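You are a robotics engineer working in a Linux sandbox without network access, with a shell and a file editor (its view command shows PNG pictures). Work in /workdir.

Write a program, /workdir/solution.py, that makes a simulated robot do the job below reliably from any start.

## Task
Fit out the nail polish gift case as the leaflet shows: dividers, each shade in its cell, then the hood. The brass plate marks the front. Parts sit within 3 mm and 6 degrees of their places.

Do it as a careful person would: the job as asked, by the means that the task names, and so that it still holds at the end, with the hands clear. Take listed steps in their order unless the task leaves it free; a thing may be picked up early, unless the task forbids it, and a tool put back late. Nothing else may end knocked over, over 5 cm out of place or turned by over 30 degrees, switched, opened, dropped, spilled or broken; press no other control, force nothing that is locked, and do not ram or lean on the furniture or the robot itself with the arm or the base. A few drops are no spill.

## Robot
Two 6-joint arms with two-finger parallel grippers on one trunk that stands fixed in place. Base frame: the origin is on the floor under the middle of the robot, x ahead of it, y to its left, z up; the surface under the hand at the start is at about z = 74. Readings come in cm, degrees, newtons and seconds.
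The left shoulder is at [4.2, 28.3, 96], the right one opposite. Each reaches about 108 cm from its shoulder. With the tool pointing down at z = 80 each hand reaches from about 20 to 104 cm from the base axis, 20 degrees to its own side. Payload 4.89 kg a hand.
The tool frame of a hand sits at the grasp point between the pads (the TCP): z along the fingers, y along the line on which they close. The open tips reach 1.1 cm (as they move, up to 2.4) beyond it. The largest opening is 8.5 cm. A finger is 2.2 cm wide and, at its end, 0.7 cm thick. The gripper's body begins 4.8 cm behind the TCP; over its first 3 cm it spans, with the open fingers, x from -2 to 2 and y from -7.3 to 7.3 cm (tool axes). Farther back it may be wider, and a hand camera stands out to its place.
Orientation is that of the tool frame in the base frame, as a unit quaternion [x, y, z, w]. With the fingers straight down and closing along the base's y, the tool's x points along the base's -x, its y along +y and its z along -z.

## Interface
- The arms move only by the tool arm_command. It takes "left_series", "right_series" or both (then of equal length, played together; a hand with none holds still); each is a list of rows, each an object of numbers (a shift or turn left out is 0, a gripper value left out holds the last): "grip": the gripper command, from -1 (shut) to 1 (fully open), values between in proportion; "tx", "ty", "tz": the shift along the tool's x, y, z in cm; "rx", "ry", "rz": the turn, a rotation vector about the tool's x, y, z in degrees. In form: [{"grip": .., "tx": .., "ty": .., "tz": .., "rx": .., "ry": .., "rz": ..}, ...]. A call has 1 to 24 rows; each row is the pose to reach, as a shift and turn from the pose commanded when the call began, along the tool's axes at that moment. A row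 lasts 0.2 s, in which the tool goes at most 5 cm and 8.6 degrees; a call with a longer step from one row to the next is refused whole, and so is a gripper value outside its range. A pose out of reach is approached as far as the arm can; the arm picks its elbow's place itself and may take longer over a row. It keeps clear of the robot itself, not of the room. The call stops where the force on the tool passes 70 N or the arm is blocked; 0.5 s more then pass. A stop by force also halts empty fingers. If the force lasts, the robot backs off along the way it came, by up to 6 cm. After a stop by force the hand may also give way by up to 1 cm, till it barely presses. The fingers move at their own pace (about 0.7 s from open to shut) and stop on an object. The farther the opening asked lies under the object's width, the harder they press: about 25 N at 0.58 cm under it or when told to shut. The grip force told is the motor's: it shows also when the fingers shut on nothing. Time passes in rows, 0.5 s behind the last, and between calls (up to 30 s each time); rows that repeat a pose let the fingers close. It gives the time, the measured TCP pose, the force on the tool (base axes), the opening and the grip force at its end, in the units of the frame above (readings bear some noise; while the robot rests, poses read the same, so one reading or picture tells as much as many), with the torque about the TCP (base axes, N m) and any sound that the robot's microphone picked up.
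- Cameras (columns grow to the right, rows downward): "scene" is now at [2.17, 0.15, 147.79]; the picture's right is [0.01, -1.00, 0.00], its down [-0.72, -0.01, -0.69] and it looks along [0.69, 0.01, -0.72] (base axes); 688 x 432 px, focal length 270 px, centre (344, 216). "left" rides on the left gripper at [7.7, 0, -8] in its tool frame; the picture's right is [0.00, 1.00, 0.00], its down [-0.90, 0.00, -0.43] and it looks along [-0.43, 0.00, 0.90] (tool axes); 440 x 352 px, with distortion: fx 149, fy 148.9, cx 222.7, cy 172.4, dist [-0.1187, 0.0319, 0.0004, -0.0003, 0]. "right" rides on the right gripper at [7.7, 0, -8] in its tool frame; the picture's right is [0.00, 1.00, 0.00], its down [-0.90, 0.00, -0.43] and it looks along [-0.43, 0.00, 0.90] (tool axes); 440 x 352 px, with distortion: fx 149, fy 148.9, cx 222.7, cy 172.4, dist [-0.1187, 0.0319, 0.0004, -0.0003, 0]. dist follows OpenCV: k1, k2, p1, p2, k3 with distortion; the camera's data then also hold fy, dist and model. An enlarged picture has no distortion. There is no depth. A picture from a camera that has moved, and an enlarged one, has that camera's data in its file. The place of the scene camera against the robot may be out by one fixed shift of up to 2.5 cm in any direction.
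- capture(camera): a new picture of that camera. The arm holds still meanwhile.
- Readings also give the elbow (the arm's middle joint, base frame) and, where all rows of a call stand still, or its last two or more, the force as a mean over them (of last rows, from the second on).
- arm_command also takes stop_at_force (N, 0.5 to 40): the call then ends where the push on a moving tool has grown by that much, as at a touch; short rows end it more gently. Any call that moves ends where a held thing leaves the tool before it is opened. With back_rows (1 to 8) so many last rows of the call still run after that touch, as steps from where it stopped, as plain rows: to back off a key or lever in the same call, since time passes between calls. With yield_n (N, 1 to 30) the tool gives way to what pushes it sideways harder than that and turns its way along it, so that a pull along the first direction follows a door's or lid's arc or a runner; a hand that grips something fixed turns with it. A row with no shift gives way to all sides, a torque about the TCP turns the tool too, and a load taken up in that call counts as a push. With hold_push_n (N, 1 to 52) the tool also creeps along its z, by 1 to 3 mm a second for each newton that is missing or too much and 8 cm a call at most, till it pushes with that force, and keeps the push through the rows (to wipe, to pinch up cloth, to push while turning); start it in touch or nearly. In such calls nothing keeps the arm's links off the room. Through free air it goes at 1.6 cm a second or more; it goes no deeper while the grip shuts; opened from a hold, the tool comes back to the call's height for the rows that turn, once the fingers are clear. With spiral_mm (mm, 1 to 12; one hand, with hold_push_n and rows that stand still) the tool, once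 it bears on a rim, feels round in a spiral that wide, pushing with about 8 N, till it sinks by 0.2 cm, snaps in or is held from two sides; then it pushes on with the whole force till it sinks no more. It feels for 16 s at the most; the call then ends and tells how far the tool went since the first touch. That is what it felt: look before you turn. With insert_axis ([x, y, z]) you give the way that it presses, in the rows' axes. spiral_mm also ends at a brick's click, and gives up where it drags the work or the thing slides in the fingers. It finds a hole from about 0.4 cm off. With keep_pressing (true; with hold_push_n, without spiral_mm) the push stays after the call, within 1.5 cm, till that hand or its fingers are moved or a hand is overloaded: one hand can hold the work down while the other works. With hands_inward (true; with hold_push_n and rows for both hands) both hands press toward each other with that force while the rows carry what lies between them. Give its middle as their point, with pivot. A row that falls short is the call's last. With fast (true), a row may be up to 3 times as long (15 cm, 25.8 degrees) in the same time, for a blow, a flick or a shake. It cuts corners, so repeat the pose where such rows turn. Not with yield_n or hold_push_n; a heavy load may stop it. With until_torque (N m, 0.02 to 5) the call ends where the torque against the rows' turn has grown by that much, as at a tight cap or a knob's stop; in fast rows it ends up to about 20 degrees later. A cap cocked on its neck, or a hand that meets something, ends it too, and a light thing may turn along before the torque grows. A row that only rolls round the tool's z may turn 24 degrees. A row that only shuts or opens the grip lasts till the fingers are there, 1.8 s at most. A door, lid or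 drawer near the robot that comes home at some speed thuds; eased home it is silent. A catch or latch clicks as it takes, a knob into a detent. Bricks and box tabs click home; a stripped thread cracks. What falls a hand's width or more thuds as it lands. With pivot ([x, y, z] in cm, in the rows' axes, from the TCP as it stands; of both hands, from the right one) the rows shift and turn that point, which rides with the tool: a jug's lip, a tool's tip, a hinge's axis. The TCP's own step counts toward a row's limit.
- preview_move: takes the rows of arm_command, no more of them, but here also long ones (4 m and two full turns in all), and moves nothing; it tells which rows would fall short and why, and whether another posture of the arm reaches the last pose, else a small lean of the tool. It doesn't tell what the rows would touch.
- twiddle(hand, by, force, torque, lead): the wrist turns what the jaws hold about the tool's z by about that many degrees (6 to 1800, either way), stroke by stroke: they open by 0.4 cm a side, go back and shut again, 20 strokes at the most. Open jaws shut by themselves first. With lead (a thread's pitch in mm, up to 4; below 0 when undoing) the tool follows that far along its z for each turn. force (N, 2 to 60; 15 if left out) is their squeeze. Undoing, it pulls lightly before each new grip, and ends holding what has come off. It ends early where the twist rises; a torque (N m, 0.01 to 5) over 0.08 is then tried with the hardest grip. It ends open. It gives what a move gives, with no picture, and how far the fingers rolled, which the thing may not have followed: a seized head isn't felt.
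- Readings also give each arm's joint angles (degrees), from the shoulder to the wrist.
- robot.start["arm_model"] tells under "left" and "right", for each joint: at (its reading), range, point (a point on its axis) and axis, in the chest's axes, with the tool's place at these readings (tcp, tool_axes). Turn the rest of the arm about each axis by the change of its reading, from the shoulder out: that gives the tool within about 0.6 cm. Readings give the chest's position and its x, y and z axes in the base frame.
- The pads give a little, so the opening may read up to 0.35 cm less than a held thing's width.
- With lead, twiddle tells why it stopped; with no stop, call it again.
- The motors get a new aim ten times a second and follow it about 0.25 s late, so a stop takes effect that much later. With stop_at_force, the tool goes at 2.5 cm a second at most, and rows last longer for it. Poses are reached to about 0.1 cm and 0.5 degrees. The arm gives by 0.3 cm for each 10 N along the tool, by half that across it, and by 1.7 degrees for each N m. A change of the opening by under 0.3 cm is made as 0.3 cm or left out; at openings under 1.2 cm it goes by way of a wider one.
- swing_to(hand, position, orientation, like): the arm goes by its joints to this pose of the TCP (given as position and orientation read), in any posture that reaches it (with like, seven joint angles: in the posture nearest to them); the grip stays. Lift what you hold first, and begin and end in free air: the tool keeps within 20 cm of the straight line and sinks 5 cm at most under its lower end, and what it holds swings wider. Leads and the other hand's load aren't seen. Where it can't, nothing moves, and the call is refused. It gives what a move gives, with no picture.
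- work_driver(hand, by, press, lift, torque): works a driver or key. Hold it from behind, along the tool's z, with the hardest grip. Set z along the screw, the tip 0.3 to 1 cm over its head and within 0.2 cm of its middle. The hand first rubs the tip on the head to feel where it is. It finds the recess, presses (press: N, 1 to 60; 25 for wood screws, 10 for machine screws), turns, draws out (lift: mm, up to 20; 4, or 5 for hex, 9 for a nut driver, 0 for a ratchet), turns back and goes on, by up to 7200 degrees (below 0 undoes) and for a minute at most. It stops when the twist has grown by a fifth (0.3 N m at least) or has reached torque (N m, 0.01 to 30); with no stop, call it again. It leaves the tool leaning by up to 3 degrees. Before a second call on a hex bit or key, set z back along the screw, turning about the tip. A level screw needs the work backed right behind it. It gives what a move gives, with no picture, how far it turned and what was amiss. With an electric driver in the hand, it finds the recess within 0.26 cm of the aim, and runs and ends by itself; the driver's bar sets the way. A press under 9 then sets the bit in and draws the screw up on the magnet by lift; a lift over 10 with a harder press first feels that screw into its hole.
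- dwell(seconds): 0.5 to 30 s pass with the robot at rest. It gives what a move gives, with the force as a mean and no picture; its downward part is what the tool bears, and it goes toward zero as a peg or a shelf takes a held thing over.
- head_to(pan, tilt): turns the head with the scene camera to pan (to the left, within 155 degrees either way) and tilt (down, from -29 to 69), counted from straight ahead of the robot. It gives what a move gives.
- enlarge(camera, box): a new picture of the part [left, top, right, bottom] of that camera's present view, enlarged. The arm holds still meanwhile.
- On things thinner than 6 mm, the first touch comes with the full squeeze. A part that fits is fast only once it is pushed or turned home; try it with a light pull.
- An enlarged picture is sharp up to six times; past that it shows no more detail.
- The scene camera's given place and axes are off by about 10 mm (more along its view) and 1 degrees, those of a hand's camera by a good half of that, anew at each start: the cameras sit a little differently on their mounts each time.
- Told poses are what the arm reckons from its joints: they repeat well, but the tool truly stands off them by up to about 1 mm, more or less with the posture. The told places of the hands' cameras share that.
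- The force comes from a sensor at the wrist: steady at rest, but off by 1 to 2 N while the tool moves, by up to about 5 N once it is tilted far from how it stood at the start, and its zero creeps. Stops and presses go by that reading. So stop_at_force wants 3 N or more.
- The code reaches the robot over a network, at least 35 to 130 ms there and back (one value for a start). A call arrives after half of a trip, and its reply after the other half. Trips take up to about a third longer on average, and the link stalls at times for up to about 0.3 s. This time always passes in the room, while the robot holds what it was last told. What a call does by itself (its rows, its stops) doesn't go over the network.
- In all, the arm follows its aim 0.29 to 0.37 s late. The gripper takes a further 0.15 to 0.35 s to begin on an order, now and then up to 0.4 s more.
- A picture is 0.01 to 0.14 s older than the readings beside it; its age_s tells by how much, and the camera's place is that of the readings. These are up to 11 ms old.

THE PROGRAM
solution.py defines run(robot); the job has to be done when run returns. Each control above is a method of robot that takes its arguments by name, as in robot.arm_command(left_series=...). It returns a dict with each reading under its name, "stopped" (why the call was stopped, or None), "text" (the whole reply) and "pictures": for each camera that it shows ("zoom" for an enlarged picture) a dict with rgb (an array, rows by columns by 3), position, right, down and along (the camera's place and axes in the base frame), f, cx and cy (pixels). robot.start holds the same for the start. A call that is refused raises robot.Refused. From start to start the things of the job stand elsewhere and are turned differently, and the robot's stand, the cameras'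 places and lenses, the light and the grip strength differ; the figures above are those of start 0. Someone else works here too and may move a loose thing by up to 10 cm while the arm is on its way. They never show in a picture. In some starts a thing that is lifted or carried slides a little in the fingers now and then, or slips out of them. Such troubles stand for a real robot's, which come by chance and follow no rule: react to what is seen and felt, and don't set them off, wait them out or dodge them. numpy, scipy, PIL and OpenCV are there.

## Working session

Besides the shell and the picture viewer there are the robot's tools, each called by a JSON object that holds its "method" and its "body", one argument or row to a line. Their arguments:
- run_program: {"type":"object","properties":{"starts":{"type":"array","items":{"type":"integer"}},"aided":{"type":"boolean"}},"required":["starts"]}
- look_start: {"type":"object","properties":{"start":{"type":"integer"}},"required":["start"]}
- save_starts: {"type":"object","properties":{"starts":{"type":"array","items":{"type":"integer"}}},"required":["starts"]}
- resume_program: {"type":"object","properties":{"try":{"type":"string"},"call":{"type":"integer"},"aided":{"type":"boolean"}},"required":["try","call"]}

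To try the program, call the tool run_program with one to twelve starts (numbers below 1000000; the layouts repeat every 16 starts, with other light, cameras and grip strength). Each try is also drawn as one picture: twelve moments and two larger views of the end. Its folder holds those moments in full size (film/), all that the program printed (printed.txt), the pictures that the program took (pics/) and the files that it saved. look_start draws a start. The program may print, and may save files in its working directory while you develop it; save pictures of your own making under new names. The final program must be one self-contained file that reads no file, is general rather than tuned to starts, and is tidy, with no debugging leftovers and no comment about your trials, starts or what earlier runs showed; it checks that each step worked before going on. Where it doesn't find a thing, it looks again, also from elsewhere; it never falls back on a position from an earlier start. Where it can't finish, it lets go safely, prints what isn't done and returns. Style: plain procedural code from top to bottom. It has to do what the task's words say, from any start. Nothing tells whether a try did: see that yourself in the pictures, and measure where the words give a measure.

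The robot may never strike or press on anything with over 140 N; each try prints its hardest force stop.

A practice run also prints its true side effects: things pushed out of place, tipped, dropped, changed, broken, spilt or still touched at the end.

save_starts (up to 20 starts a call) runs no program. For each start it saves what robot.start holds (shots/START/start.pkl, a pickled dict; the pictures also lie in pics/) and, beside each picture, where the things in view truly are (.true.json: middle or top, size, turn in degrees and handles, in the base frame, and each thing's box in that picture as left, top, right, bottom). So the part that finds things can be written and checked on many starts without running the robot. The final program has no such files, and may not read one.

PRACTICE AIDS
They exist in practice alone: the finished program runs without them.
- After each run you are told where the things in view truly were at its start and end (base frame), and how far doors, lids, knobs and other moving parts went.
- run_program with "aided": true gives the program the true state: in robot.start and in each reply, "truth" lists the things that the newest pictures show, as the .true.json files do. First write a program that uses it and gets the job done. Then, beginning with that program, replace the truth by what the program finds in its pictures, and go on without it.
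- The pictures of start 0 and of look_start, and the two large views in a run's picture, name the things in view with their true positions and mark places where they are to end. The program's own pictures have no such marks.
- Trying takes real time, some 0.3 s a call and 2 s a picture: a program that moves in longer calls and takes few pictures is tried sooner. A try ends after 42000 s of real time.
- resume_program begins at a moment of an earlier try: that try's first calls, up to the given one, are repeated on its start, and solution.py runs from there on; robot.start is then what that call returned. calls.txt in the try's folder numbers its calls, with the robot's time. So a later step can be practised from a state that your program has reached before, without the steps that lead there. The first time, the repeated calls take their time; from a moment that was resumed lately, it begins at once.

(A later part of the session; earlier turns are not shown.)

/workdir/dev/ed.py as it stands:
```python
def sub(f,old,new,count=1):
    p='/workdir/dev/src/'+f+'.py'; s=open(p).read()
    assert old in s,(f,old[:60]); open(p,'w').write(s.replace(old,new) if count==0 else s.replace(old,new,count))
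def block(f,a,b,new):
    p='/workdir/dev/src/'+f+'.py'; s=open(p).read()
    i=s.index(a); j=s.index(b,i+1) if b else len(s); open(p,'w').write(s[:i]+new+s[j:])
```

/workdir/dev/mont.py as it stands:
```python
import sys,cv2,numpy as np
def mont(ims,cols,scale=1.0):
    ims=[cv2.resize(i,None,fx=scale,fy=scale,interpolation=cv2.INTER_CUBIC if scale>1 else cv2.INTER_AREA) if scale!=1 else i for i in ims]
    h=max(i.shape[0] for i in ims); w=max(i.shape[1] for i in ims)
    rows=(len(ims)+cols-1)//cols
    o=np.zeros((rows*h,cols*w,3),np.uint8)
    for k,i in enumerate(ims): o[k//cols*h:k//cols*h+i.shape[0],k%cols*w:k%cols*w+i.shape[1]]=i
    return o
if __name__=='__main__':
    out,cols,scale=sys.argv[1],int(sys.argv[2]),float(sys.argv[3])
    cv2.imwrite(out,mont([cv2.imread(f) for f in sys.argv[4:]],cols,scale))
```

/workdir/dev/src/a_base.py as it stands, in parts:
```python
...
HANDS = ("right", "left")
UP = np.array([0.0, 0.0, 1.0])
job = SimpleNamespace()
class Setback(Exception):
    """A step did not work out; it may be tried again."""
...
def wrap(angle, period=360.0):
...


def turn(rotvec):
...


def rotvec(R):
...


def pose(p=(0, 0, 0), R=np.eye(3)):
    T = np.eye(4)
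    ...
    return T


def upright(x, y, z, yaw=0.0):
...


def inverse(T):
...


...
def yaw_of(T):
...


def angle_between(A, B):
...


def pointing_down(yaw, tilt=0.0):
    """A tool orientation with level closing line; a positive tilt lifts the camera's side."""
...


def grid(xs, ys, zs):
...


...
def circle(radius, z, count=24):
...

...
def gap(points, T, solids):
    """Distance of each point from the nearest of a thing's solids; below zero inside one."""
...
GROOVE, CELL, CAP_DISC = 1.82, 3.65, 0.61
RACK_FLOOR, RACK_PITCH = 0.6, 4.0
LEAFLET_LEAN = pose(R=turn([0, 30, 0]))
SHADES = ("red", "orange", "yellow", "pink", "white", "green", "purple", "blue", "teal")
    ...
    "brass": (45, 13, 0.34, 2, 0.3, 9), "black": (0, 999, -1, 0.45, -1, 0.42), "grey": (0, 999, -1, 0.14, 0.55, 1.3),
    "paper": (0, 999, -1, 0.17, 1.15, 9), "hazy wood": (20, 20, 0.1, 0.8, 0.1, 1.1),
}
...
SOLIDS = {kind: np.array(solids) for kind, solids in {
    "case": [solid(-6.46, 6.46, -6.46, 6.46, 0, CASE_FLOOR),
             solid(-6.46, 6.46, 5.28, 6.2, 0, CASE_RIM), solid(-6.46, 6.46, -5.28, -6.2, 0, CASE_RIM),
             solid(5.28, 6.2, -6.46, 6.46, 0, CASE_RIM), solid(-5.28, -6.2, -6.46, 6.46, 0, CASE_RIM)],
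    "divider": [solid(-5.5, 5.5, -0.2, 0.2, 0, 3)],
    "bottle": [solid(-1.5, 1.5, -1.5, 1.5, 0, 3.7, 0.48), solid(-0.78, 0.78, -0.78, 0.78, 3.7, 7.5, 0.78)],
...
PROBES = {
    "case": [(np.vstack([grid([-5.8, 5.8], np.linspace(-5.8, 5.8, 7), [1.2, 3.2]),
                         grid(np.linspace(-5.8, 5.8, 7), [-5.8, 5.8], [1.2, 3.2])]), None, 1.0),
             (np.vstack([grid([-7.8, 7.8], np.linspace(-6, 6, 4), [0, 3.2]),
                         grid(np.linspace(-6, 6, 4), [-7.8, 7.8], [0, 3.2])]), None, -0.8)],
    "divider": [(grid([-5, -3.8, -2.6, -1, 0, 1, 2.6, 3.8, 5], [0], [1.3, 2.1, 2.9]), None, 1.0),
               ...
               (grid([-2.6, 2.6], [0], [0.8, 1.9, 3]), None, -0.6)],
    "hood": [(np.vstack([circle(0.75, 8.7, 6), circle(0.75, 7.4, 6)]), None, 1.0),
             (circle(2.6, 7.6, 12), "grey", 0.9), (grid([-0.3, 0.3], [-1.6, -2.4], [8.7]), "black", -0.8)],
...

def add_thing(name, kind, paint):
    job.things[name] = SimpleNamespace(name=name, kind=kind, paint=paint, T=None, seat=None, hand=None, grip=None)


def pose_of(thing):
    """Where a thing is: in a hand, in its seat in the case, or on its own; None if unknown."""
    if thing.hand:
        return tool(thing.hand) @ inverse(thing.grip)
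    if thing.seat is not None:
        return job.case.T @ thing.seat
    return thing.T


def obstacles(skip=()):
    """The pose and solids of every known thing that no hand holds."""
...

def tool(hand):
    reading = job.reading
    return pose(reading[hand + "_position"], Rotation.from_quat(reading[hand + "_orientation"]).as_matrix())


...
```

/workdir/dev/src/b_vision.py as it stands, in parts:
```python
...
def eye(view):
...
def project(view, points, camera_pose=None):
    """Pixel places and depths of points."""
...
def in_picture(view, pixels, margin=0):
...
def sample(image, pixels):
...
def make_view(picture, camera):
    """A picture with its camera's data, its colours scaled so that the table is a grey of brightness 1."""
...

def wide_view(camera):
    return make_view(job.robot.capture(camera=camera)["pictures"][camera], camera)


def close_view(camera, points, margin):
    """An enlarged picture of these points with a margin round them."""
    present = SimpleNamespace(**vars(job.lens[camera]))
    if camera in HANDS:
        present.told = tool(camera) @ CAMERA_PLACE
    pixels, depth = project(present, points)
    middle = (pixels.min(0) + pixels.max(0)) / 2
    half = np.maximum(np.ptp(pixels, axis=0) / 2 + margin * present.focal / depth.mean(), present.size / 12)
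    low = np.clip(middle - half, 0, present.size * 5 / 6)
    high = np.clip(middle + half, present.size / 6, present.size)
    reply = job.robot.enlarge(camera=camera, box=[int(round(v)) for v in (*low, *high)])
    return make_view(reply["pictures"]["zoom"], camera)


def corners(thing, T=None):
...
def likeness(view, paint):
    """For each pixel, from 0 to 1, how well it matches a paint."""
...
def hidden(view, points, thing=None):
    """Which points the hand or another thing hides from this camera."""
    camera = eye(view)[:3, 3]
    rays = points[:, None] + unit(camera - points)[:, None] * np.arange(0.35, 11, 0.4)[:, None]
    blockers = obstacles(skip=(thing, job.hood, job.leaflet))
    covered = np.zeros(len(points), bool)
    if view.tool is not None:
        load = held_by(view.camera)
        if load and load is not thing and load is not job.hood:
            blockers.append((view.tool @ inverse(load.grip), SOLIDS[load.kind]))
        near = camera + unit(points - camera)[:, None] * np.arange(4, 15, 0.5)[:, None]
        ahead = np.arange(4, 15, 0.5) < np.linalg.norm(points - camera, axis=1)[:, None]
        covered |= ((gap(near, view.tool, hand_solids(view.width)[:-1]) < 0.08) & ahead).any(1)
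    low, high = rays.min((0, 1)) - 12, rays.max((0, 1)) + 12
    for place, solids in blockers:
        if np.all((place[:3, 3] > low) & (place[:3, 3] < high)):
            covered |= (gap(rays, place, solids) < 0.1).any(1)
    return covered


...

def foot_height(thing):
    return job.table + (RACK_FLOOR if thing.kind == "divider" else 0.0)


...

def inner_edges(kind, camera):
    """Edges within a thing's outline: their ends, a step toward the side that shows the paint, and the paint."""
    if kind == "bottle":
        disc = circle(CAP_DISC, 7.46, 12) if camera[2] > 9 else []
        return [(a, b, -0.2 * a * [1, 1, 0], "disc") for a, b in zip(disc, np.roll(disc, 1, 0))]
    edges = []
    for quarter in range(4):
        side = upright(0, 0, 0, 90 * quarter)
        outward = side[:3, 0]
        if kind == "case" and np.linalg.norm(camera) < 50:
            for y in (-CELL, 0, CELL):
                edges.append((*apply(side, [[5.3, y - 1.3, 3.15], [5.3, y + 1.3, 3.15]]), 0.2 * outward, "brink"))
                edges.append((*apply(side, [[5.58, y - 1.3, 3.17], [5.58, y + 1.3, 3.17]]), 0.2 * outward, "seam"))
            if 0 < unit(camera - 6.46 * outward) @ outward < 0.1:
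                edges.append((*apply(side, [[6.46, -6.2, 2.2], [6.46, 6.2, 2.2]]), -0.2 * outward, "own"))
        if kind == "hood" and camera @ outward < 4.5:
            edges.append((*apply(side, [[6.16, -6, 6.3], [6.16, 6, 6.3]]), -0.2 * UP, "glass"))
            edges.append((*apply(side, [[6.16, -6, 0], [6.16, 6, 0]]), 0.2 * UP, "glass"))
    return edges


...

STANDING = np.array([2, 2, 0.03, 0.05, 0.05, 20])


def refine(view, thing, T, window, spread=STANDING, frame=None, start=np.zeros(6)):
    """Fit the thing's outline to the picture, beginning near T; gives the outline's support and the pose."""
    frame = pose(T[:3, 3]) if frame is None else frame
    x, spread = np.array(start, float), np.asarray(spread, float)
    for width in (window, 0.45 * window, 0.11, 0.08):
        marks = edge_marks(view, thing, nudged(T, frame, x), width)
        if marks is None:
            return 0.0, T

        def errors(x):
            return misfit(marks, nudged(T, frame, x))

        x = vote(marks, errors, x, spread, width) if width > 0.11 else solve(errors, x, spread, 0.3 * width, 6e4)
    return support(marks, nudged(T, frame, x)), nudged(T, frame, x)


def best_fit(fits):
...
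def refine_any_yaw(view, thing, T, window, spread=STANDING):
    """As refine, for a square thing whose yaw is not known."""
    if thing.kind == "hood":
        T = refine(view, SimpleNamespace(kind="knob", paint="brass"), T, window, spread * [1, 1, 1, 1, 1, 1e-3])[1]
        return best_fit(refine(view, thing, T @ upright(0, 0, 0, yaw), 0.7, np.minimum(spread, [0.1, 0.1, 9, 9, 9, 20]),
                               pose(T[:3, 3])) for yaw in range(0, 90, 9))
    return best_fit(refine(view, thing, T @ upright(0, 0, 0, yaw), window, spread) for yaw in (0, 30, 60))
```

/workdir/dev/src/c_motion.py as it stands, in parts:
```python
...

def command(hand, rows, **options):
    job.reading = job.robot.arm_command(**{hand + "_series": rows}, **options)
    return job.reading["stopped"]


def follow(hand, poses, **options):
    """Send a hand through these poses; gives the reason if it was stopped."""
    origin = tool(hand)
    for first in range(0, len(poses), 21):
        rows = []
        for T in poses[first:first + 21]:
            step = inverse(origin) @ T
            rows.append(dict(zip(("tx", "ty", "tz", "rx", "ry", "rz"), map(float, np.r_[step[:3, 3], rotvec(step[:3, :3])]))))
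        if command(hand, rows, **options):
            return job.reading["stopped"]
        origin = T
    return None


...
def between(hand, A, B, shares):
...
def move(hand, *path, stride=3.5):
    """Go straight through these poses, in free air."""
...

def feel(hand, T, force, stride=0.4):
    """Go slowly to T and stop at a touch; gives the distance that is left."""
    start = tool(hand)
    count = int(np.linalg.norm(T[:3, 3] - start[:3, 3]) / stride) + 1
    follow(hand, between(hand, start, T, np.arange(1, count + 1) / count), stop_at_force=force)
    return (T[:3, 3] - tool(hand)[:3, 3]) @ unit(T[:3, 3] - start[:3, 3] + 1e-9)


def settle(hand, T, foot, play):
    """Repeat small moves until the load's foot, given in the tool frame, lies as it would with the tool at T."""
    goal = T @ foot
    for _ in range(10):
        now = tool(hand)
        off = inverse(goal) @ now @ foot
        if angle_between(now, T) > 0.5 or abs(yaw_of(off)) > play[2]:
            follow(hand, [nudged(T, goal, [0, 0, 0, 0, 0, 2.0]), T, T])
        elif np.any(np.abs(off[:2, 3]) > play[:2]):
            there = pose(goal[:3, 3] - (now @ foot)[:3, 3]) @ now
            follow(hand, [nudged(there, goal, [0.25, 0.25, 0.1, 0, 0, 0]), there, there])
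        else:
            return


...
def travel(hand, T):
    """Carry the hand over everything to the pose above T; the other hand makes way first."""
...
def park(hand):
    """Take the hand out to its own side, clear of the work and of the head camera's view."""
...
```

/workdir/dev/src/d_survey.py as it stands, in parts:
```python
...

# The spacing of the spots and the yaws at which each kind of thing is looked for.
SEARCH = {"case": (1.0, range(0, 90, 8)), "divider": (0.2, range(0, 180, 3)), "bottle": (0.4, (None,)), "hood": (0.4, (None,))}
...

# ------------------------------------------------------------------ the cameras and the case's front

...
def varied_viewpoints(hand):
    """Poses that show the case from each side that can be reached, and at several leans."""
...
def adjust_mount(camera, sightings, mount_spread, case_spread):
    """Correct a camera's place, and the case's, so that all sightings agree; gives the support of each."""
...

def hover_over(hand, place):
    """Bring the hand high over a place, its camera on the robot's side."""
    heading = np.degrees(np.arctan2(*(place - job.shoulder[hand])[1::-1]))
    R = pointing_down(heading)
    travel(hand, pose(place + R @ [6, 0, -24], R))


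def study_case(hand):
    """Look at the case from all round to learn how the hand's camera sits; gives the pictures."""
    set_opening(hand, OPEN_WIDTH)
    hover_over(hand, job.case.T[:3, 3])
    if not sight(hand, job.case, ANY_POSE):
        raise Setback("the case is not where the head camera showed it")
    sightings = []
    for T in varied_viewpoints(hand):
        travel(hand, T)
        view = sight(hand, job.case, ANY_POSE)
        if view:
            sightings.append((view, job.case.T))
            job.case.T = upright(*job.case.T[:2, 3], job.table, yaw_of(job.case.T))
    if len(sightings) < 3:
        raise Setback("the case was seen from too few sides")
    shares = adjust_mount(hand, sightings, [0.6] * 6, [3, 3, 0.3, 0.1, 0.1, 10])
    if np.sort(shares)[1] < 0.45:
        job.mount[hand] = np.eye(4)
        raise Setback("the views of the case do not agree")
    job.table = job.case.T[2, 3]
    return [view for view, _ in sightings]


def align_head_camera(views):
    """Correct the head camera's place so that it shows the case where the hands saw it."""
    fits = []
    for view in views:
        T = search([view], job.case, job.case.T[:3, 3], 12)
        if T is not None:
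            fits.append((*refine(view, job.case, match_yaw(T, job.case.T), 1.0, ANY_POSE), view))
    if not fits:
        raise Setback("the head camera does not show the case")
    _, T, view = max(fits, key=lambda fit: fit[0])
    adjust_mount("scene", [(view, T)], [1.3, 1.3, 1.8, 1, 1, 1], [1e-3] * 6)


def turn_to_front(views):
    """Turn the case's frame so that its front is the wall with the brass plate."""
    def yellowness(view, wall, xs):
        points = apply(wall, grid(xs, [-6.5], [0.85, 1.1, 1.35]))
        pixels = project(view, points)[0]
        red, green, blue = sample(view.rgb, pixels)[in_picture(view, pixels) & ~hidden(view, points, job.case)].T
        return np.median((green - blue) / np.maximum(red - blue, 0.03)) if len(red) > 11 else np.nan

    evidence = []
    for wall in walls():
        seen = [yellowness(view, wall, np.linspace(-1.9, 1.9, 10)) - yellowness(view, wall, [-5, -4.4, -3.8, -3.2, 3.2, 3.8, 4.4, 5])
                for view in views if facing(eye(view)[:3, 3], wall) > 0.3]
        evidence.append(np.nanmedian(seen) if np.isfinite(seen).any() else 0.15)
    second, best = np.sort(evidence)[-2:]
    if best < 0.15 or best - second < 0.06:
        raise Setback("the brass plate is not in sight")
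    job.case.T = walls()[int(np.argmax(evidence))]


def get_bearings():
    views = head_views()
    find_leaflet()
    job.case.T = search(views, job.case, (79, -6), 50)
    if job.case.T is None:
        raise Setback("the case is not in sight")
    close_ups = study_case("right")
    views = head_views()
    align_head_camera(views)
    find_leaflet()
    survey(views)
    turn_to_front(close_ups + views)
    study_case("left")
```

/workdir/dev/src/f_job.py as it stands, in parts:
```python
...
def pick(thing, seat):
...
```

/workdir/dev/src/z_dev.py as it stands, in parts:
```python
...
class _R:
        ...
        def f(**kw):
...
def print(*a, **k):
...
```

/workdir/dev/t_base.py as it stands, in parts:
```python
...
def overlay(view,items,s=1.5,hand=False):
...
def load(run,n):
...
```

View /workdir/dev/a.png

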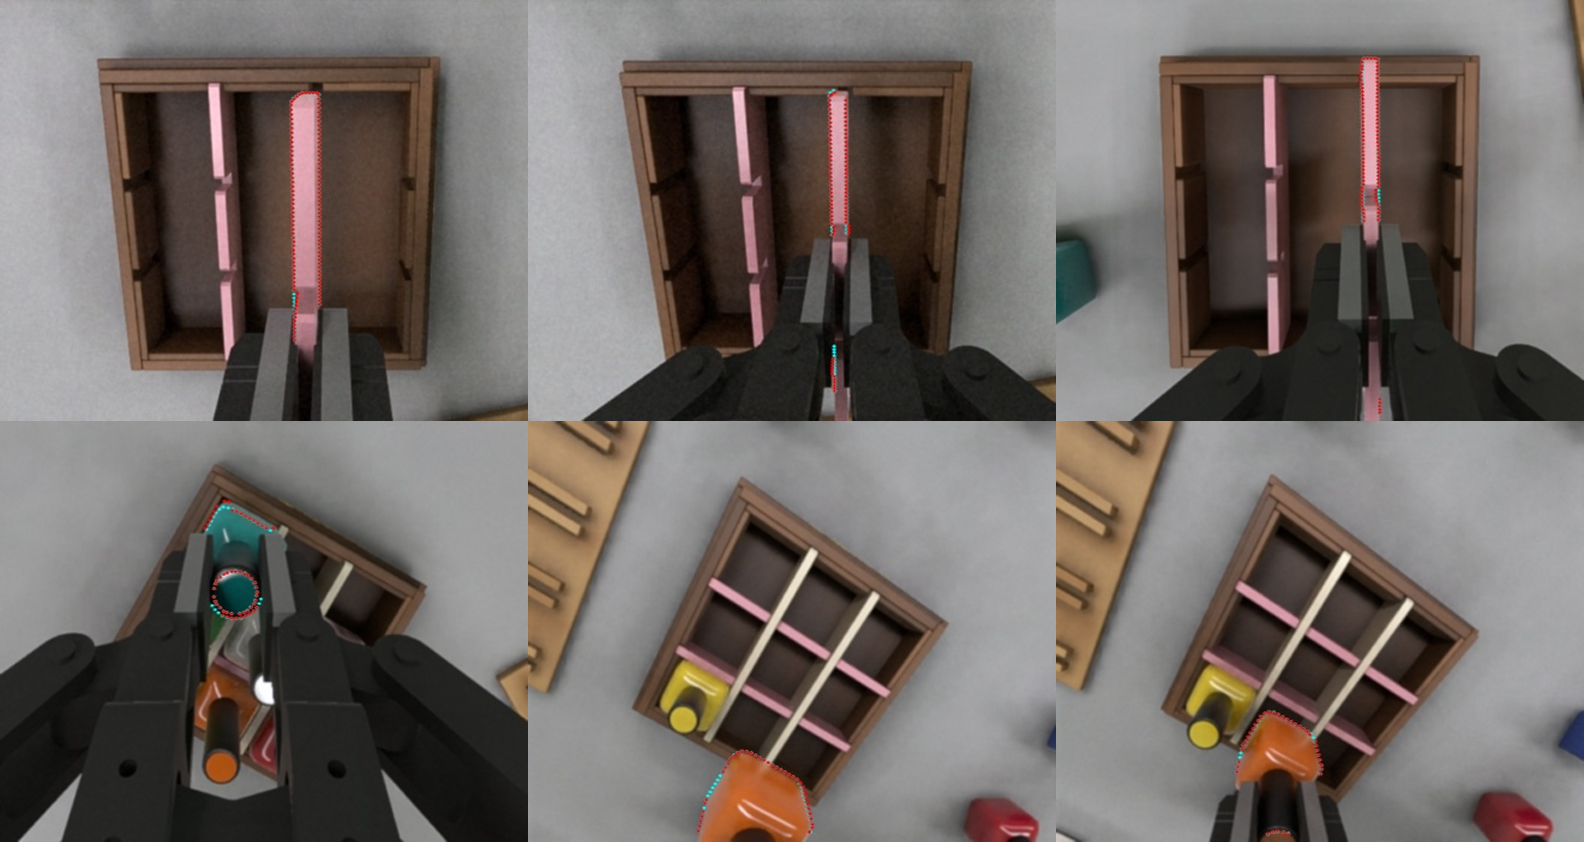

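```bash
cd /workdir/dev
cat > t.py <<'E'
from t_base import *
for run in ('010_start7','010_start8'):
    ns=sorted(int(f[-8:-4]) for f in glob.glob(f'../runs/{run}/view_*.pkl'))
    for n in [n for n in ns if (270<n<306 if run[-1]=='7' else 150<n<175)]:
        v=load(run,n)
        if v.camera!='scene':
            C=inverse(v.tool)@v.told
            print(run,n,v.camera,np.round(C[:3,3],3).tolist(),rotvec(C[:3,:3]), v.focal, v.size)
print(pickle.load(open('../runs/010_start8/view_0162.pkl','rb'))[0].keys())
print(pickle.load(open('../runs/010_start8/state_0162_v.pkl','rb'))['reading'].keys())
print(pickle.load(open('../runs/010_start8/state_0162_v.pkl','rb'))['reading']['truth'][:2])
E
python3 t.py; awk '/BEGIN hood/{f=1} f' ../runs/010_start5/dev.txt | cut -c1-175 | grep -vE "refine hood|STOP" | head -24; grep -h "TRUE held" ../runs/010_start[459]/dev.txt | awk '{print}' | cut -c1-110 | head -60
```

```text
010_start7 278 right [7.616, 0.075, -7.951] [-19.83 -19.84  88.41] [874.2 874.2] [440 351]
010_start7 280 right [7.592, 0.072, -8.008] [-19.76 -19.94  88.33] [830.6 830.6] [440 351]
010_start7 286 right [7.586, 0.019, -7.951] [-19.98 -19.88  88.43] [455.5 455.5] [440 351]
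010_start7 289 right [7.571, 0.057, -7.991] [-19.87 -19.71  88.44] [342.9 342.9] [440 351]
010_start7 299 right [7.602, 0.073, -7.951] [-19.96 -19.87  88.43] [340.2 340.2] [440 351]
010_start7 305 right [7.591, 0.063, -7.972] [-19.99 -19.75  88.44] [342.9 342.9] [440 351]
010_start8 151 left [7.652, -0.039, -7.952] [-20.03 -20.02  88.44] [734.4 734.4] [440 351]
010_start8 153 left [7.637, -0.015, -7.944] [-20.01 -20.05  88.34] [611. 611.] [440 351]
010_start8 159 left [7.612, -0.013, -7.894] [-20.   -19.87  88.43] [356. 356.] [440 351]
010_start8 162 left [7.634, -0.021, -7.953] [-20.02 -20.03  88.42] [263.8 263.8] [440 351]
010_start8 167 left [7.621, -0.014, -7.933] [-20.07 -20.01  88.39] [260.8 260.8] [440 351]
010_start8 172 left [7.637, -0.071, -7.938] [-20.05 -20.    88.27] [259.2 259.2] [440 351]
dict_keys(['position', 'right', 'down', 'along', 'f', 'cx', 'cy', 'age_s', 'rgb'])
dict_keys(['stopped', 'text', 'time_s', 'left_position', 'left_orientation', 'left_wrist_force', 'left_wrist_torque', 'left_width', 'left_gripper_force', 'left_joint angles', 'left_elbow', 'right_position', 'right_orientation', 'right_wrist_force', 'right_wrist_torque', 'right_width', 'right_gripper_force', 'right_joint angles', 'right_elbow', "left joints allow a turn about the tool's z of", 'chest position', 'chest axes', 'head pan, tilt', 'truth'])
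[{'name': 'gift case', 'centre': [80.4, 0.5, 75.6], 'size': [12.9, 12.9, 3.2], 'yaw': -90.0, 'tilt': 0, 'foot_top_z': [74.0, 77.2]}, {'name': 'pink divider', 'centre': [82.2, 0.5, 76.1], 'size': [11.0, 0.4, 3.0], 'yaw': -90.0, 'tilt': 0, 'foot_top_z': [74.6, 77.6]}]
[317 t550] BEGIN hood
[317 t550]   plan hood right [ 66.6  -39.    83.55] yaw -120.00 tilt 0.00
[320 t555]    TRUE moved purple polish bottle [ 74.6 -10.8  78.3] 167.0 0 from [ 92.9 -14.9  77.7]
[320 t555]      scan hood v320 0.91 [ 66.6 -38.4  74. ] yaw -0.00 tilt 0.00
[320 t555]      refine knob v320 w0.7 share 0.50 [ 66.58 -38.5   73.99] yaw 0.00 tilt 0.00 shift [-0.02 -0.1  -0.01]
[320 t555]   sight right hood True [ 66.58 -38.47  74.05] yaw 18.69 tilt 0.03
[320 t555]   plan hood right [ 66.58 -38.47  83.57] yaw -116.31 tilt 0.03
[322 t557]   sight right hood True [ 66.61 -38.45  74.08] yaw 18.74 tilt 0.05
[324 t560]   feel left -0.01 [0.2, -0.3, -0.2] [0.06, 0.05, 0.01] [ 66.61 -38.42  83.6 ] yaw -115.99 tilt 0.00
[326 t564]   closed 2.16 41.8 [-1.1, 0.0, -2.5]
[328 t567]    TRUE held clear hood true-est [-0.08 -0.07 -0.11] dyaw 0.2 tilt 0
[328 t567]      refine case v328 w0.2 share 0.32 [ 70.29 -13.53  74.02] yaw 167.59 tilt 0.11 shift [ 0.01 -0.04 -0.01]
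[328 t567]      scan case v328 0.19 [ 70.88 -10.89  74.  ] yaw 80.00 tilt 0.00
[329 t567]    TRUE held clear hood true-est [-0.08 -0.07 -0.11] dyaw 0.2 tilt 0
[329 t567]      scan case v329 0.50 [ 85.28 -28.49  74.  ] yaw 8.00 tilt 0.00
[330 t567]    TRUE held clear hood true-est [-0.08 -0.07 -0.11] dyaw 0.2 tilt 0
[330 t567]      refine case v330 w0.2 share 0.07 [ 85.36 -29.08  74.01] yaw 5.57 tilt 0.01 shift [ 0.09 -0.59  0.01]
[330 t567]      scan case v330 0.58 [ 85.38 -30.89  74.  ] yaw -0.00 tilt 0.00
[330 t567]      refine case v330 w1.0 share 0.31 [ 84.95 -29.72  73.83] yaw 0.01 tilt 0.17 shift [-0.42  1.17 -0.16]
[330 t567]   sight right case False [ 70.28 -13.49  74.03] yaw 167.69 tilt 0.12
[330 t567] PRINT hood: the case is not where it was
[332 t569]    TRUE held clear hood true-est [-0.05 -0.04 -0.07] dyaw 0.2 tilt 0
[332 t569]      refine case v332 w0.2 share 0.38 [ 70.3  -13.52  74.03] yaw 167.58 tilt 0.11 shift [ 0.03 -0.03 -0.  ]
[332 t569]      scan case v332 0.18 [ 69.38 -12.89  74.  ] yaw 72.00 tilt 0.00
[59 t104]    TRUE held pink divider true-est [-0.05  0.03 -0.  ] dyaw -0.3 tilt 1
[62 t108]    TRUE held pink divider true-est [-0.04  0.07 -0.01] dyaw 0.3 tilt 0
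[77 t132]    TRUE held pink divider true-est [ 0.   -0.02 -0.02] dyaw 0.6 tilt 0
[80 t137]    TRUE held pink divider true-est [ 0.03 -0.01 -0.01] dyaw 0.1 tilt 1
[87 t149]    TRUE held pink divider true-est [ 0.07 -0.01  2.19] dyaw -0.0 tilt 0
[97 t164]    TRUE held pink divider true-est [0.19 0.1  3.16] dyaw 0.1 tilt 0
[101 t173]    TRUE held pink divider true-est [0.22 0.05 3.2 ] dyaw 0.0 tilt 0
[112 t190]    TRUE held pink divider true-est [0.22 0.04 3.17] dyaw 0.3 tilt 1
[120 t203]    TRUE held pink divider true-est [0.21 0.04 3.13] dyaw -0.4 tilt 1
[127 t215]    TRUE held pink divider true-est [0.27 0.08 3.1 ] dyaw 0.1 tilt 1
[130 t219]    TRUE held pink divider true-est [0.28 0.1  3.83] dyaw 0.1 tilt 1
[137 t231]    TRUE held pink divider true-est [0.28 0.04 3.79] dyaw 0.1 tilt 1
[145 t244]    TRUE held pink divider true-est [0.24 0.08 3.81] dyaw 0.2 tilt 1
[154 t258]    TRUE held pink divider true-est [0.29 0.08 3.82] dyaw 0.2 tilt 1
[159 t267]    TRUE held pink divider true-est [0.26 0.01 3.76] dyaw 0.2 tilt 1
[164 t276]    TRUE held pink divider true-est [0.29 0.09 3.84] dyaw 0.3 tilt 1
[169 t286]    TRUE held pink divider true-est [0.36 0.1  4.5 ] dyaw 0.3 tilt 1
[172 t290]    TRUE held pink divider true-est [0.32 0.15 4.45] dyaw 0.2 tilt 1
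[177 t300]    TRUE held pink divider true-est [0.36 0.15 4.48] dyaw 0.2 tilt 1
[182 t308]    TRUE held pink divider true-est [0.32 0.13 4.48] dyaw 0.1 tilt 1
[194 t327]    TRUE held pink divider true-est [0.44 0.04 4.5 ] dyaw 0.0 tilt 2
[201 t338]    TRUE held pink divider true-est [0.32 0.08 4.87] dyaw 0.2 tilt 1
[211 t354]    TRUE held pink divider true-est [0.36 0.12 5.12] dyaw 0.1 tilt 1
[214 t361]    TRUE held pink divider true-est [0.48 0.14 5.18] dyaw 0.2 tilt 2
[217 t366]    TRUE held pink divider true-est [0.44 0.12 5.2 ] dyaw 0.2 tilt 2
[224 t377]    TRUE held pink divider true-est [0.45 0.12 5.13] dyaw 0.1 tilt 2
[231 t389]    TRUE held pink divider true-est [0.49 0.17 5.09] dyaw 0.2 tilt 2
[235 t397]    TRUE held pink divider true-est [0.46 0.15 5.14] dyaw -0.1 tilt 2
[242 t408]    TRUE held pink divider true-est [-3.62  0.95 -3.88] dyaw 0.0 tilt 0
[247 t417]    TRUE held pink divider true-est [-3.58  0.77 -3.88] dyaw -0.2 tilt 0
[61 t107]    TRUE held pink divider true-est [-0.04 -0.01 -0.02] dyaw -0.2 tilt 0
[64 t112]    TRUE held pink divider true-est [ 0.02 -0.04  0.  ] dyaw 0.4 tilt 0
[78 t137]    TRUE held pink divider true-est [-0.03 -0.03 -0.08] dyaw -0.2 tilt 0
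[81 t142]    TRUE held pink divider true-est [ 0.08  0.02 -0.06] dyaw 0.3 tilt 0
[105 t179]    TRUE held cream divider true-est [ 0.01 -0.04  0.03] dyaw 0.4 tilt 0
[108 t184]    TRUE held cream divider true-est [-0.02 -0.1  -0.05] dyaw 0.5 tilt 0
[125 t211]    TRUE held cream divider true-est [-0.02  0.01  0.01] dyaw 0.5 tilt 0
[128 t216]    TRUE held cream divider true-est [ 0.02 -0.07 -0.07] dyaw 0.5 tilt 0
[146 t247]    TRUE held yellow polish bottle true-est [ 0.02 -0.01 -0.  ] dyaw 0.4 tilt 1
[149 t251]    TRUE held yellow polish bottle true-est [ 0.11 -0.05  0.18] dyaw 0.5 tilt 1
[165 t283]    TRUE held orange polish bottle true-est [0.04 0.05 0.  ] dyaw 2.4 tilt 0
[168 t287]    TRUE held orange polish bottle true-est [ 0.11 -0.06 -0.06] dyaw 4.2 tilt 0
[183 t315]    TRUE held red polish bottle true-est [ 0.09 -0.    0.03] dyaw 1.1 tilt 0
[186 t320]    TRUE held red polish bottle true-est [0.01 0.04 0.17] dyaw 0.5 tilt 0
[191 t326]    TRUE held red polish bottle true-est [0.12 0.02 0.13] dyaw 1.1 tilt 1
[210 t363]    TRUE held green polish bottle true-est [-0.04  0.04 -0.05] dyaw 1.2 tilt 0
[213 t368]    TRUE held green polish bottle true-est [ 0.07 -0.2  -0.27] dyaw -0.5 tilt 0
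[228 t393]    TRUE held white polish bottle true-est [ 0.04 -0.01 -0.01] dyaw 0.4 tilt 1
[231 t398]    TRUE held white polish bottle true-est [ 0.04 -0.02 -0.08] dyaw -0.5 tilt 0
[246 t422]    TRUE held pink polish bottle true-est [-0.01 -0.11 -0.07] dyaw -0.6 tilt 0
[249 t427]    TRUE held pink polish bottle true-est [ 0.05 -0.04 -0.11] dyaw 0.2 tilt 0
[264 t458]    TRUE held teal polish bottle true-est [-0.02  0.01  0.03] dyaw -3.7 tilt 1
[267 t462]    TRUE held teal polish bottle true-est [ 0.04  0.17 -0.16] dyaw -0.9 tilt 1
[282 t489]    TRUE held blue polish bottle true-est [0.02 0.05 0.04] dyaw -0.6 tilt 0
[285 t494]    TRUE held blue polish bottle true-est [0.05 0.11 0.06] dyaw -0.6 tilt 1
[309 t535]    TRUE held purple polish bottle true-est [0.02 0.04 0.02] dyaw -0.5 tilt 0
[312 t540]    TRUE held purple polish bottle true-est [ 0.08 -0.09 -0.05] dyaw -0.0 tilt 0
[328 t567]    TRUE held clear hood true-est [-0.08 -0.07 -0.11] dyaw 0.2 tilt 0
[329 t567]    TRUE held clear hood true-est [-0.08 -0.07 -0.11] dyaw 0.2 tilt 0
[330 t567]    TRUE held clear hood true-est [-0.08 -0.07 -0.11] dyaw 0.2 tilt 0
```

```bash
cd /workdir/dev; cat > t.py <<'E'
from t_base import *
ims=[]
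for run,n in (('010_start5',328),('010_start5',332)):
    v=load(run,n); c=job.case
    s,T=refine(v,c,c.T,0.2,np.array([2,2,.06,.1,.1,20])); print(s)
    ims+= [overlay(v,[(c,T)]), cv2.resize(cv2.cvtColor((likeness(v,'hazy wood')*255).astype(np.uint8),cv2.COLOR_GRAY2BGR),None,fx=1.5,fy=1.5)]
cv2.imwrite('a.png',mont(ims[:2],2,1))
E
python3 t.py; awk '/BEGIN hood/{f=1} f' ../runs/010_start9/dev.txt | cut -c1-175 | grep -vE "refine hood|STOP" | head -24
```

```text
0.3231292517006803
0.3843537414965986
[303 t511] BEGIN hood
[303 t511]   plan hood right [ 77.8  -50.67  83.53] yaw -30.00 tilt 0.00
[306 t515]    TRUE moved purple polish bottle [ 57.2 -31.2  78.3] 101.0 0 from [71.5 -3.1 77.7]
[306 t515]   sight right hood True [ 78.3  -50.96  74.  ] yaw -8.25 tilt 0.01
[306 t515]   plan hood right [ 78.3  -50.96  83.52] yaw -23.25 tilt 0.01
[308 t517]   sight right hood True [ 78.28 -50.93  74.01] yaw -8.19 tilt 0.02
[310 t520]   feel left 0.02 [1.0, 0.4, 1.8] [-0.04, 0.15, 0.04] [ 78.3  -50.95  83.56] yaw -23.18 tilt 0.23
[312 t524]   closed 2.21 40.7 [0.3, -0.2, -1.6]
[314 t527]    TRUE held clear hood true-est [-0.05  0.   -0.05] dyaw -0.3 tilt 0
[314 t527]      refine case v314 w0.2 share 0.83 [ 52.84 -28.21  74.05] yaw 100.75 tilt 0.11 shift [-0.05  0.03  0.02]
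[314 t527]   sight right case True [ 52.84 -28.21  74.05] yaw 100.75 tilt 0.11
[314 t527]   grip True foot in tool [-0.02 -0.    9.55] w 2.21
[316 t532]   feel left 0.02 [0.4, 0.0, -0.5] [0.03, 0.06, 0.03] [ 52.83 -28.22  88.41] yaw -4.24 tilt 0.11
[317 t532]    TRUE held clear hood true-est [-0.04 -0.07 -0.06] dyaw 0.2 tilt 0
[317 t532]      refine case v317 w0.2 share 0.72 [ 52.84 -28.26  74.05] yaw 100.70 tilt 0.12 shift [-0.   -0.05  0.01]
[317 t532]   sight right case True [ 52.84 -28.26  74.05] yaw 100.70 tilt 0.12
[317 t532]   grip True foot in tool [ 0.13 -0.08  9.59] w 2.21
[323 t541]   settled [ 0.02 -0.03 -0.01] 0.11
[324 t545]   feel left 0.86 [0.3, -0.2, 0.3] [0.04, 0.05, 0.04] [ 52.94 -28.22  85.79] yaw -4.36 tilt 0.34
[326 t547] PART hood True
```

View /workdir/dev/a.png

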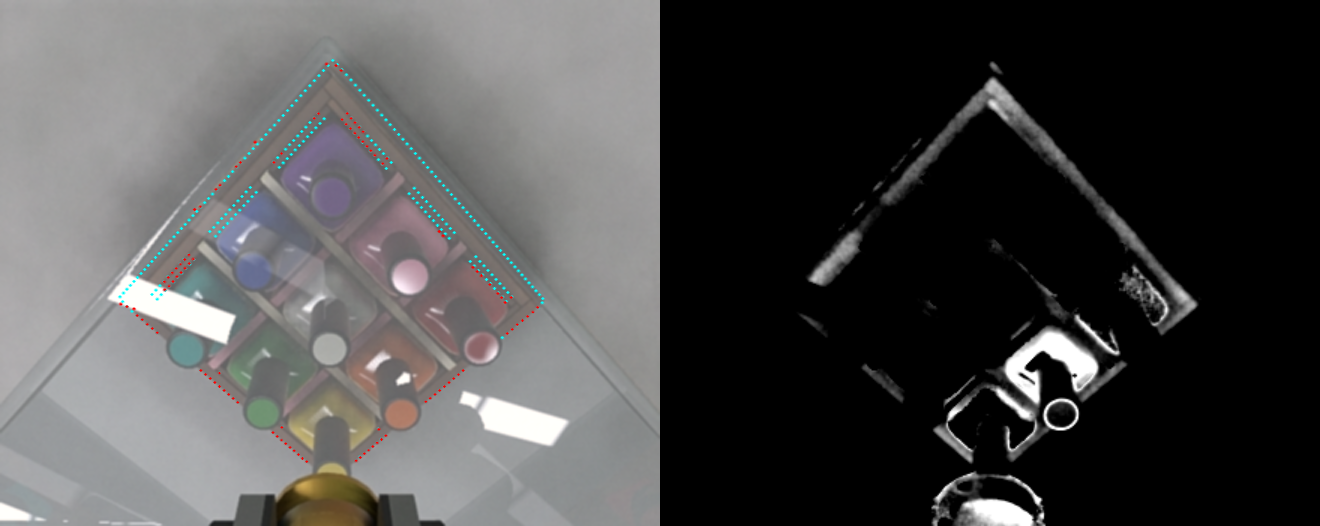

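```bash
cd /workdir/dev; cp -r src src_010
cat > e.py <<'E'
from ed import *
# ---------------- base
sub('a_base',''', "hazy wood": (20, 20, 0.1, 0.8, 0.1, 1.1),''',''',''')
sub('a_base','RACK_FLOOR, RACK_PITCH = 0.6, 4.0\n','RACK_FLOOR = 0.6\n')
sub('a_base','''    "hood": [(np.vstack([circle(0.75, 8.7, 6)''','''    "fallen bottle": [(grid([-1.2, -0.1, 1], [-0.9, 0, 0.9], [2.9]), None, 1.0),
                      (grid([3.4, 4.3, 5.2], [-0.3, 0.3], [1.8]), "black", 0.85),
                      (np.vstack([grid([-1, 1], [-3.2, 3.2], [1.5]), grid([-3.6], [-1, 1], [1.5])]), None, -0.6)],
    "hood": [(np.vstack([circle(0.75, 8.7, 6)''')
block('a_base','def add_thing','def pose_of','''def add_thing(name, kind, paint):
    job.things[name] = SimpleNamespace(name=name, kind=kind, paint=paint, T=None, seat=None, hand=None, grip=None,
                                       dropped=False, misses=0, not_at=[])
    return job.things[name]


''')
# ---------------- vision
sub('b_vision','''def wide_view(camera):
    return make_view(job.robot.capture(camera=camera)["pictures"][camera], camera)
''','''def wide_view(camera):
    return make_view(call("capture", camera=camera)["pictures"][camera], camera)
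''')
sub('b_vision','reply = job.robot.enlarge(camera=camera,','reply = call("enlarge", camera=camera,')
sub('a_base','''def tool(hand):
''','''def call(control, **arguments):
    """Use one of the robot's controls and keep its readings."""
    try:
        reply = getattr(job.robot, control)(**arguments)
    except job.robot.Refused as refusal:
        raise Setback(f"{control} was refused: {refusal}") from refusal
    job.reading.update(reply)
    return reply


def tool(hand):
''')
sub('b_vision','skip=(thing, job.hood, job.leaflet)','skip=(thing, job.hood, job.leaflet, job.rack)')
block('b_vision','def foot_height','def inner_edges','''# How things may rest: the spacing of the spots and the yaws to try, and the thing's pose on such a spot.
# Yaw None faces the camera.
STANCES = {
    "case": (1.0, range(0, 90, 8), pose()), "divider": (0.25, range(0, 180, 4), pose()),
    "bottle": (0.4, (None,), pose()), "hood": (0.4, (None,), pose()), "leaflet": (1.0, range(-24, 25, 4), pose()),
    "fallen bottle": (0.4, range(0, 360, 12), pose((-1.87, 0, 1.5), turn([0, 90, 0]) @ turn([0, 0, 180]))),
}


def scan(view, stance, paint, spots, yaw):
    """How much the picture looks as if a thing of this paint rested on each spot."""
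    toward = eye(view)[:3, 3] - spots
    a = np.arctan2(-toward[:, :1], toward[:, 1:2]) if yaw is None else np.full((1, 1), np.radians(yaw))
    score = np.ones(len(spots))
    for points, own_paint, weight in PROBES[stance]:
        x, y, z = points.T
        offsets = np.stack([np.cos(a) * x - np.sin(a) * y, np.sin(a) * x + np.cos(a) * y, 0 * a + z], -1)
        match = sample(likeness(view, own_paint or paint), project(view, spots[:, None] + offsets)[0]).mean(1)
        score *= 1 - abs(weight) * (1 - match if weight > 0 else match)
    return score


def best_spot(view, stance, paint, spots):
    """The best score and pose of a thing among the spots that are in the picture."""
    _, yaws, rest = STANCES[stance]
    pixels = project(view, spots + 2.8 * UP)[0]
    keep = in_picture(view, pixels)
    if stance in ("divider", "fallen bottle"):
        keep &= sample(likeness(view, paint), pixels) > 0.2
    spots = spots[keep]
    if not len(spots):
        return 0.0, None
    table = np.array([scan(view, stance, paint, spots, yaw) for yaw in yaws])
    scores = table.max(0)
    i = scores.argmax()
    top = (scores >= 0.95 * scores[i]) & (np.linalg.norm(spots - spots[i], axis=1) < 1.6)
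    return scores[i], upright(*spots[top].mean(0), yaws[table[:, i].argmax()] or 0.0) @ rest


''')
sub('b_vision','''def refine(view, thing, T, window, spread=STANDING, frame=None, start=np.zeros(6)):''','''def refine(view, thing, T, window, spread=STANDING, frame=None):''')
sub('b_vision','x, spread = np.array(start, float), np.asarray(spread, float)','x, spread = np.zeros(6), np.asarray(spread, float)')
sub('b_vision','''refine(view, SimpleNamespace(kind="knob", paint="brass"), T,''','''refine(view, KNOB, T,''')
sub('b_vision','STANDING = np.array([2, 2, 0.03, 0.05, 0.05, 20])\n','''STANDING = np.array([2, 2, 0.03, 0.05, 0.05, 20])
KNOB = SimpleNamespace(kind="knob", paint="brass")
''')
# ---------------- motion
block('c_motion','def command','def follow','''def command(hand, rows, **options):
    return call("arm_command", **{hand + "_series": rows}, **options)["stopped"]


''')
sub('c_motion','''        if command(hand, rows, **options):
            return job.reading["stopped"]
''','''        stopped = command(hand, rows, **options)
        if stopped:
            return stopped
''')
block('c_motion','def feel','def settle','''def feel(hand, T, force, stride):
    """Go slowly to T; tells whether a touch, or the loss of the load, stopped the hand on its way."""
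    start = tool(hand)
    count = int(max(np.linalg.norm(T[:3, 3] - start[:3, 3]) / stride, angle_between(start, T) / 4)) + 1
    return bool(follow(hand, between(hand, start, T, np.arange(1, count + 1) / count) + [T], stop_at_force=force))


def lower(hand, T, stride=0.5):
    """Go down to T where nothing should be in the way, and draw back if something is."""
    start = tool(hand)
    if feel(hand, T, 6, stride):
        move(hand, start, stride=1.5)
        raise Setback("the hand met something on its way down")


''')
# ---------------- survey
block('d_survey','# The spacing of the spots','# ------------------------------------------------------------------ the cameras','''TABLE_MIDDLE, TABLE_REACH = np.array([79.0, -6.0]), np.array([40, 66])
ANY_POSE = np.array([2, 2, 1, 1.5, 1.5, 20])

# The share of its outline that has to lie on edges in a picture for a thing to count as seen.
ENOUGH = {"case": 0.55, "divider": 0.5, "bottle": 0.5, "hood": 0.3}


def open_spots(thing, centre, reach, step):
    """The spots round a place on which a thing could rest: not taken by another, nor seen to be empty."""
    xs, ys = (np.arange(-r, r + step / 2, step) for r in np.broadcast_to(reach, 2))
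    spots = grid(centre[0] + xs, centre[1] + ys, [job.table])
    if thing.kind == "divider":
        on_rack = True if job.rack.T is None else gap(spots + UP, job.rack.T, SOLIDS["rack"]) < 0
        spots[:, 2] += RACK_FLOOR * on_rack
    seated = [part for part in job.things.values() if part.seat is not None]
    for T, solids in obstacles(skip=[thing, *seated] + [job.rack] * (thing is not job.case)):
        spots = spots[gap(spots + 0.5 * UP, T, solids) > (1.5 if thing.kind == "divider" else 0.5)]
    for T in thing.not_at:
        spots = spots[np.linalg.norm(spots[:, :2] - T[:2, 3], axis=1) > 2]
    return spots


def search(views, thing, centre=TABLE_MIDDLE, reach=TABLE_REACH, least=0.3):
    """Likely poses of a thing round a place, one for each way it may rest, the likeliest first."""
    found = []
    for stance in [thing.kind] + ["fallen " + thing.kind] * thing.dropped:
        if stance in STANCES:
            spots = open_spots(thing, centre, reach, STANCES[stance][0])
            found.append(best_fit(best_spot(view, stance, thing.paint, spots) for view in views))
    return [T for score, T in sorted(found, key=lambda fit: -fit[0]) if score > least]


def head_views():
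    for hand in HANDS:
        if not job.parked[hand]:
            park(hand)
    return [close_view("scene", grid([42, 114], [y - 30, y + 30], [job.table, job.table + 8]), 0) for y in (-40, -8, 24)]


def hover_over(hand, place):
    """Bring the hand high over a place, its camera on the robot's side."""
    heading = np.degrees(np.arctan2(*(place - job.shoulder[hand])[1::-1]))
    R = pointing_down(heading)
    travel(hand, pose(place + R @ [6, 0, -24], R))


def lookouts():
    """Sets of pictures of the table: first from the head, then from the hands, here and there over it."""
    yield head_views()
    for hand, side in (("right", -1), ("left", 1)):
        for x, y in ((62, 38), (84, 32), (86, 8), (62, 10)):
            hover_over(hand, np.array([x, side * y, job.table]))
            yield [wide_view(hand)]


def match_yaw(T, like):
    """The pose T of a square thing, turned by quarters to lie nearest to another."""
    return T if like is None else T @ upright(0, 0, 0, 90 * round(wrap(yaw_of(like) - yaw_of(T)) / 90))


def locate(thing):
    """Look for a thing all over the table."""
    for views in lookouts():
        for T in search(views, thing):
            thing.T = match_yaw(T, thing.T) if thing is job.case else T
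            return
    thing.not_at = []
    raise Setback(f"the {thing.name} is not in sight")


def find_leaflet():
    view = close_view("scene", grid([96, 122], [-36, 32], [job.table, job.table + 28]), 0)
    score, T = best_spot(view, "leaflet", "paper", grid(np.arange(85, 120), np.arange(-35, 25), [job.table]))
    if score < 0.3:
        raise Setback("the leaflet is not in sight")
    job.leaflet.T = refine(view, job.leaflet, T, 1.5, [2, 2, 1.5, 1, 1, 10])[1]


def survey(views):
    """Find the parts in the head camera's pictures, and the rack that holds the dividers."""
    for thing in job.parts:
        thing.T = None
    for thing in sorted(job.parts, key=lambda part: part.paint in ("white", "rose", "cream")):
        thing.T = next(iter(search(views, thing)), None)
    racked = [thing.T for thing in job.parts if thing.kind == "divider" and thing.T is not None]
    if racked:
        job.rack.T = upright(*np.mean([T[:2, 3] for T in racked], axis=0), job.table, yaw_of(racked[0]))


def fit_anew(view, thing, T, spread):
    """Fit a thing's outline where a search has shown it roughly."""
    if thing.kind in ("bottle", "hood") and T[2, 2] > 0.9:
        return refine_any_yaw(view, thing, T, 0.7, spread)
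    return refine(view, thing, T, 0.5 if thing.kind == "divider" else 1.0, spread)


def sight(hand, thing, spread=STANDING):
    """Measure a loose thing with a hand's camera, looking round if it has moved; gives the picture or None."""
    guesses = [thing.T]
    for attempt in range(2):
        if attempt:
            guesses = search([wide_view(hand)], thing, thing.T[:2, 3], 15, 0.2)
        for guess in guesses:
            view = close_view(hand, corners(thing, guess), 2.0 + 2.0 * thing.dropped)
            share, T = refine(view, thing, guess, 0.5, spread)
            if share < ENOUGH[thing.kind] + 0.2:
                near = search([view], thing, corners(thing, guess).mean(0), 2.4 + 2.0 * thing.dropped, 0.15) or [guess]
                share, T = best_fit([(share, T)] + [fit_anew(view, thing, rough, spread) for rough in near])
            if share > ENOUGH[thing.kind]:
                thing.T = match_yaw(T, thing.T) if thing is job.case else T
                return view
    return None


''')
block('d_survey','def hover_over(hand, place):\n    """Bring the hand high over a place, its camera on the robot\'s side."""\n    heading = np.degrees(np.arctan2(*(place - job.shoulder[hand])[1::-1]))\n    R = pointing_down(heading)\n    travel(hand, pose(place + R @ [6, 0, -24], R))\n\n\ndef study_case','def study_case','')
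block('d_survey','def study_case','def turn_to_front','''def study_case(hand):
    """Look at the case from all round to learn how the hand's camera sits; gives the pictures."""
    hover_over(hand, job.case.T[:3, 3])
    if not sight(hand, job.case, ANY_POSE):
        job.case.not_at.append(job.case.T)
        raise Setback("the case is not where it seemed to be")
    sightings = []
    for T in varied_viewpoints(hand):
        travel(hand, T)
        view = sight(hand, job.case, ANY_POSE)
        if view:
            sightings.append((view, job.case.T))
            job.case.T = upright(*job.case.T[:2, 3], job.table, yaw_of(job.case.T))
    if len(sightings) < 3:
        raise Setback("the case was seen from too few sides")
    shares = adjust_mount(hand, sightings, [0.6] * 6, [3, 3, 0.3, 0.1, 0.1, 10])
    if np.sort(shares)[1] < 0.45 or min(shares) < 0.1:
        job.mount[hand] = np.eye(4)
        raise Setback("the views of the case do not agree")
    job.heights[hand] = job.case.T[2, 3]
    job.table = np.mean(list(job.heights.values()))
    return [view for view, _ in sightings]


def align_head_camera(views):
    """Correct the head camera's place so that it shows the case where the hands saw it."""
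    share, T, view = best_fit([(0.0, None, None)] + [
        (*refine(view, job.case, match_yaw(T, job.case.T), 1.0, ANY_POSE), view)
        for view in views for T in search([view], job.case, job.case.T[:2, 3], 6)])
    if share < ENOUGH["case"] - 0.2:
        raise Setback("the head camera does not show the case where the hands saw it")
    adjust_mount("scene", [(view, T)], [1.3, 1.3, 1.8, 1, 1, 1], [1e-3] * 6)


''')
block('d_survey','def get_bearings',None,'''def get_bearings():
    """Find the case and its front, learn how the cameras sit, and find the parts."""
    for thing in job.parts + [job.rack]:
        thing.T = None
    for hand in HANDS:
        park(hand)
    find_leaflet()
    locate(job.case)
    close_ups = study_case("right") + study_case("left")
    views = head_views()
    align_head_camera(views)
    find_leaflet()
    survey(views)
    turn_to_front(close_ups + views)
''')
E
python3 e.py && grep -n "def hover_over\|def study_case" src/*.py
```

```text
src/d_survey.py:44:def hover_over(hand, place):
src/d_survey.py:164:def study_case(hand):
```

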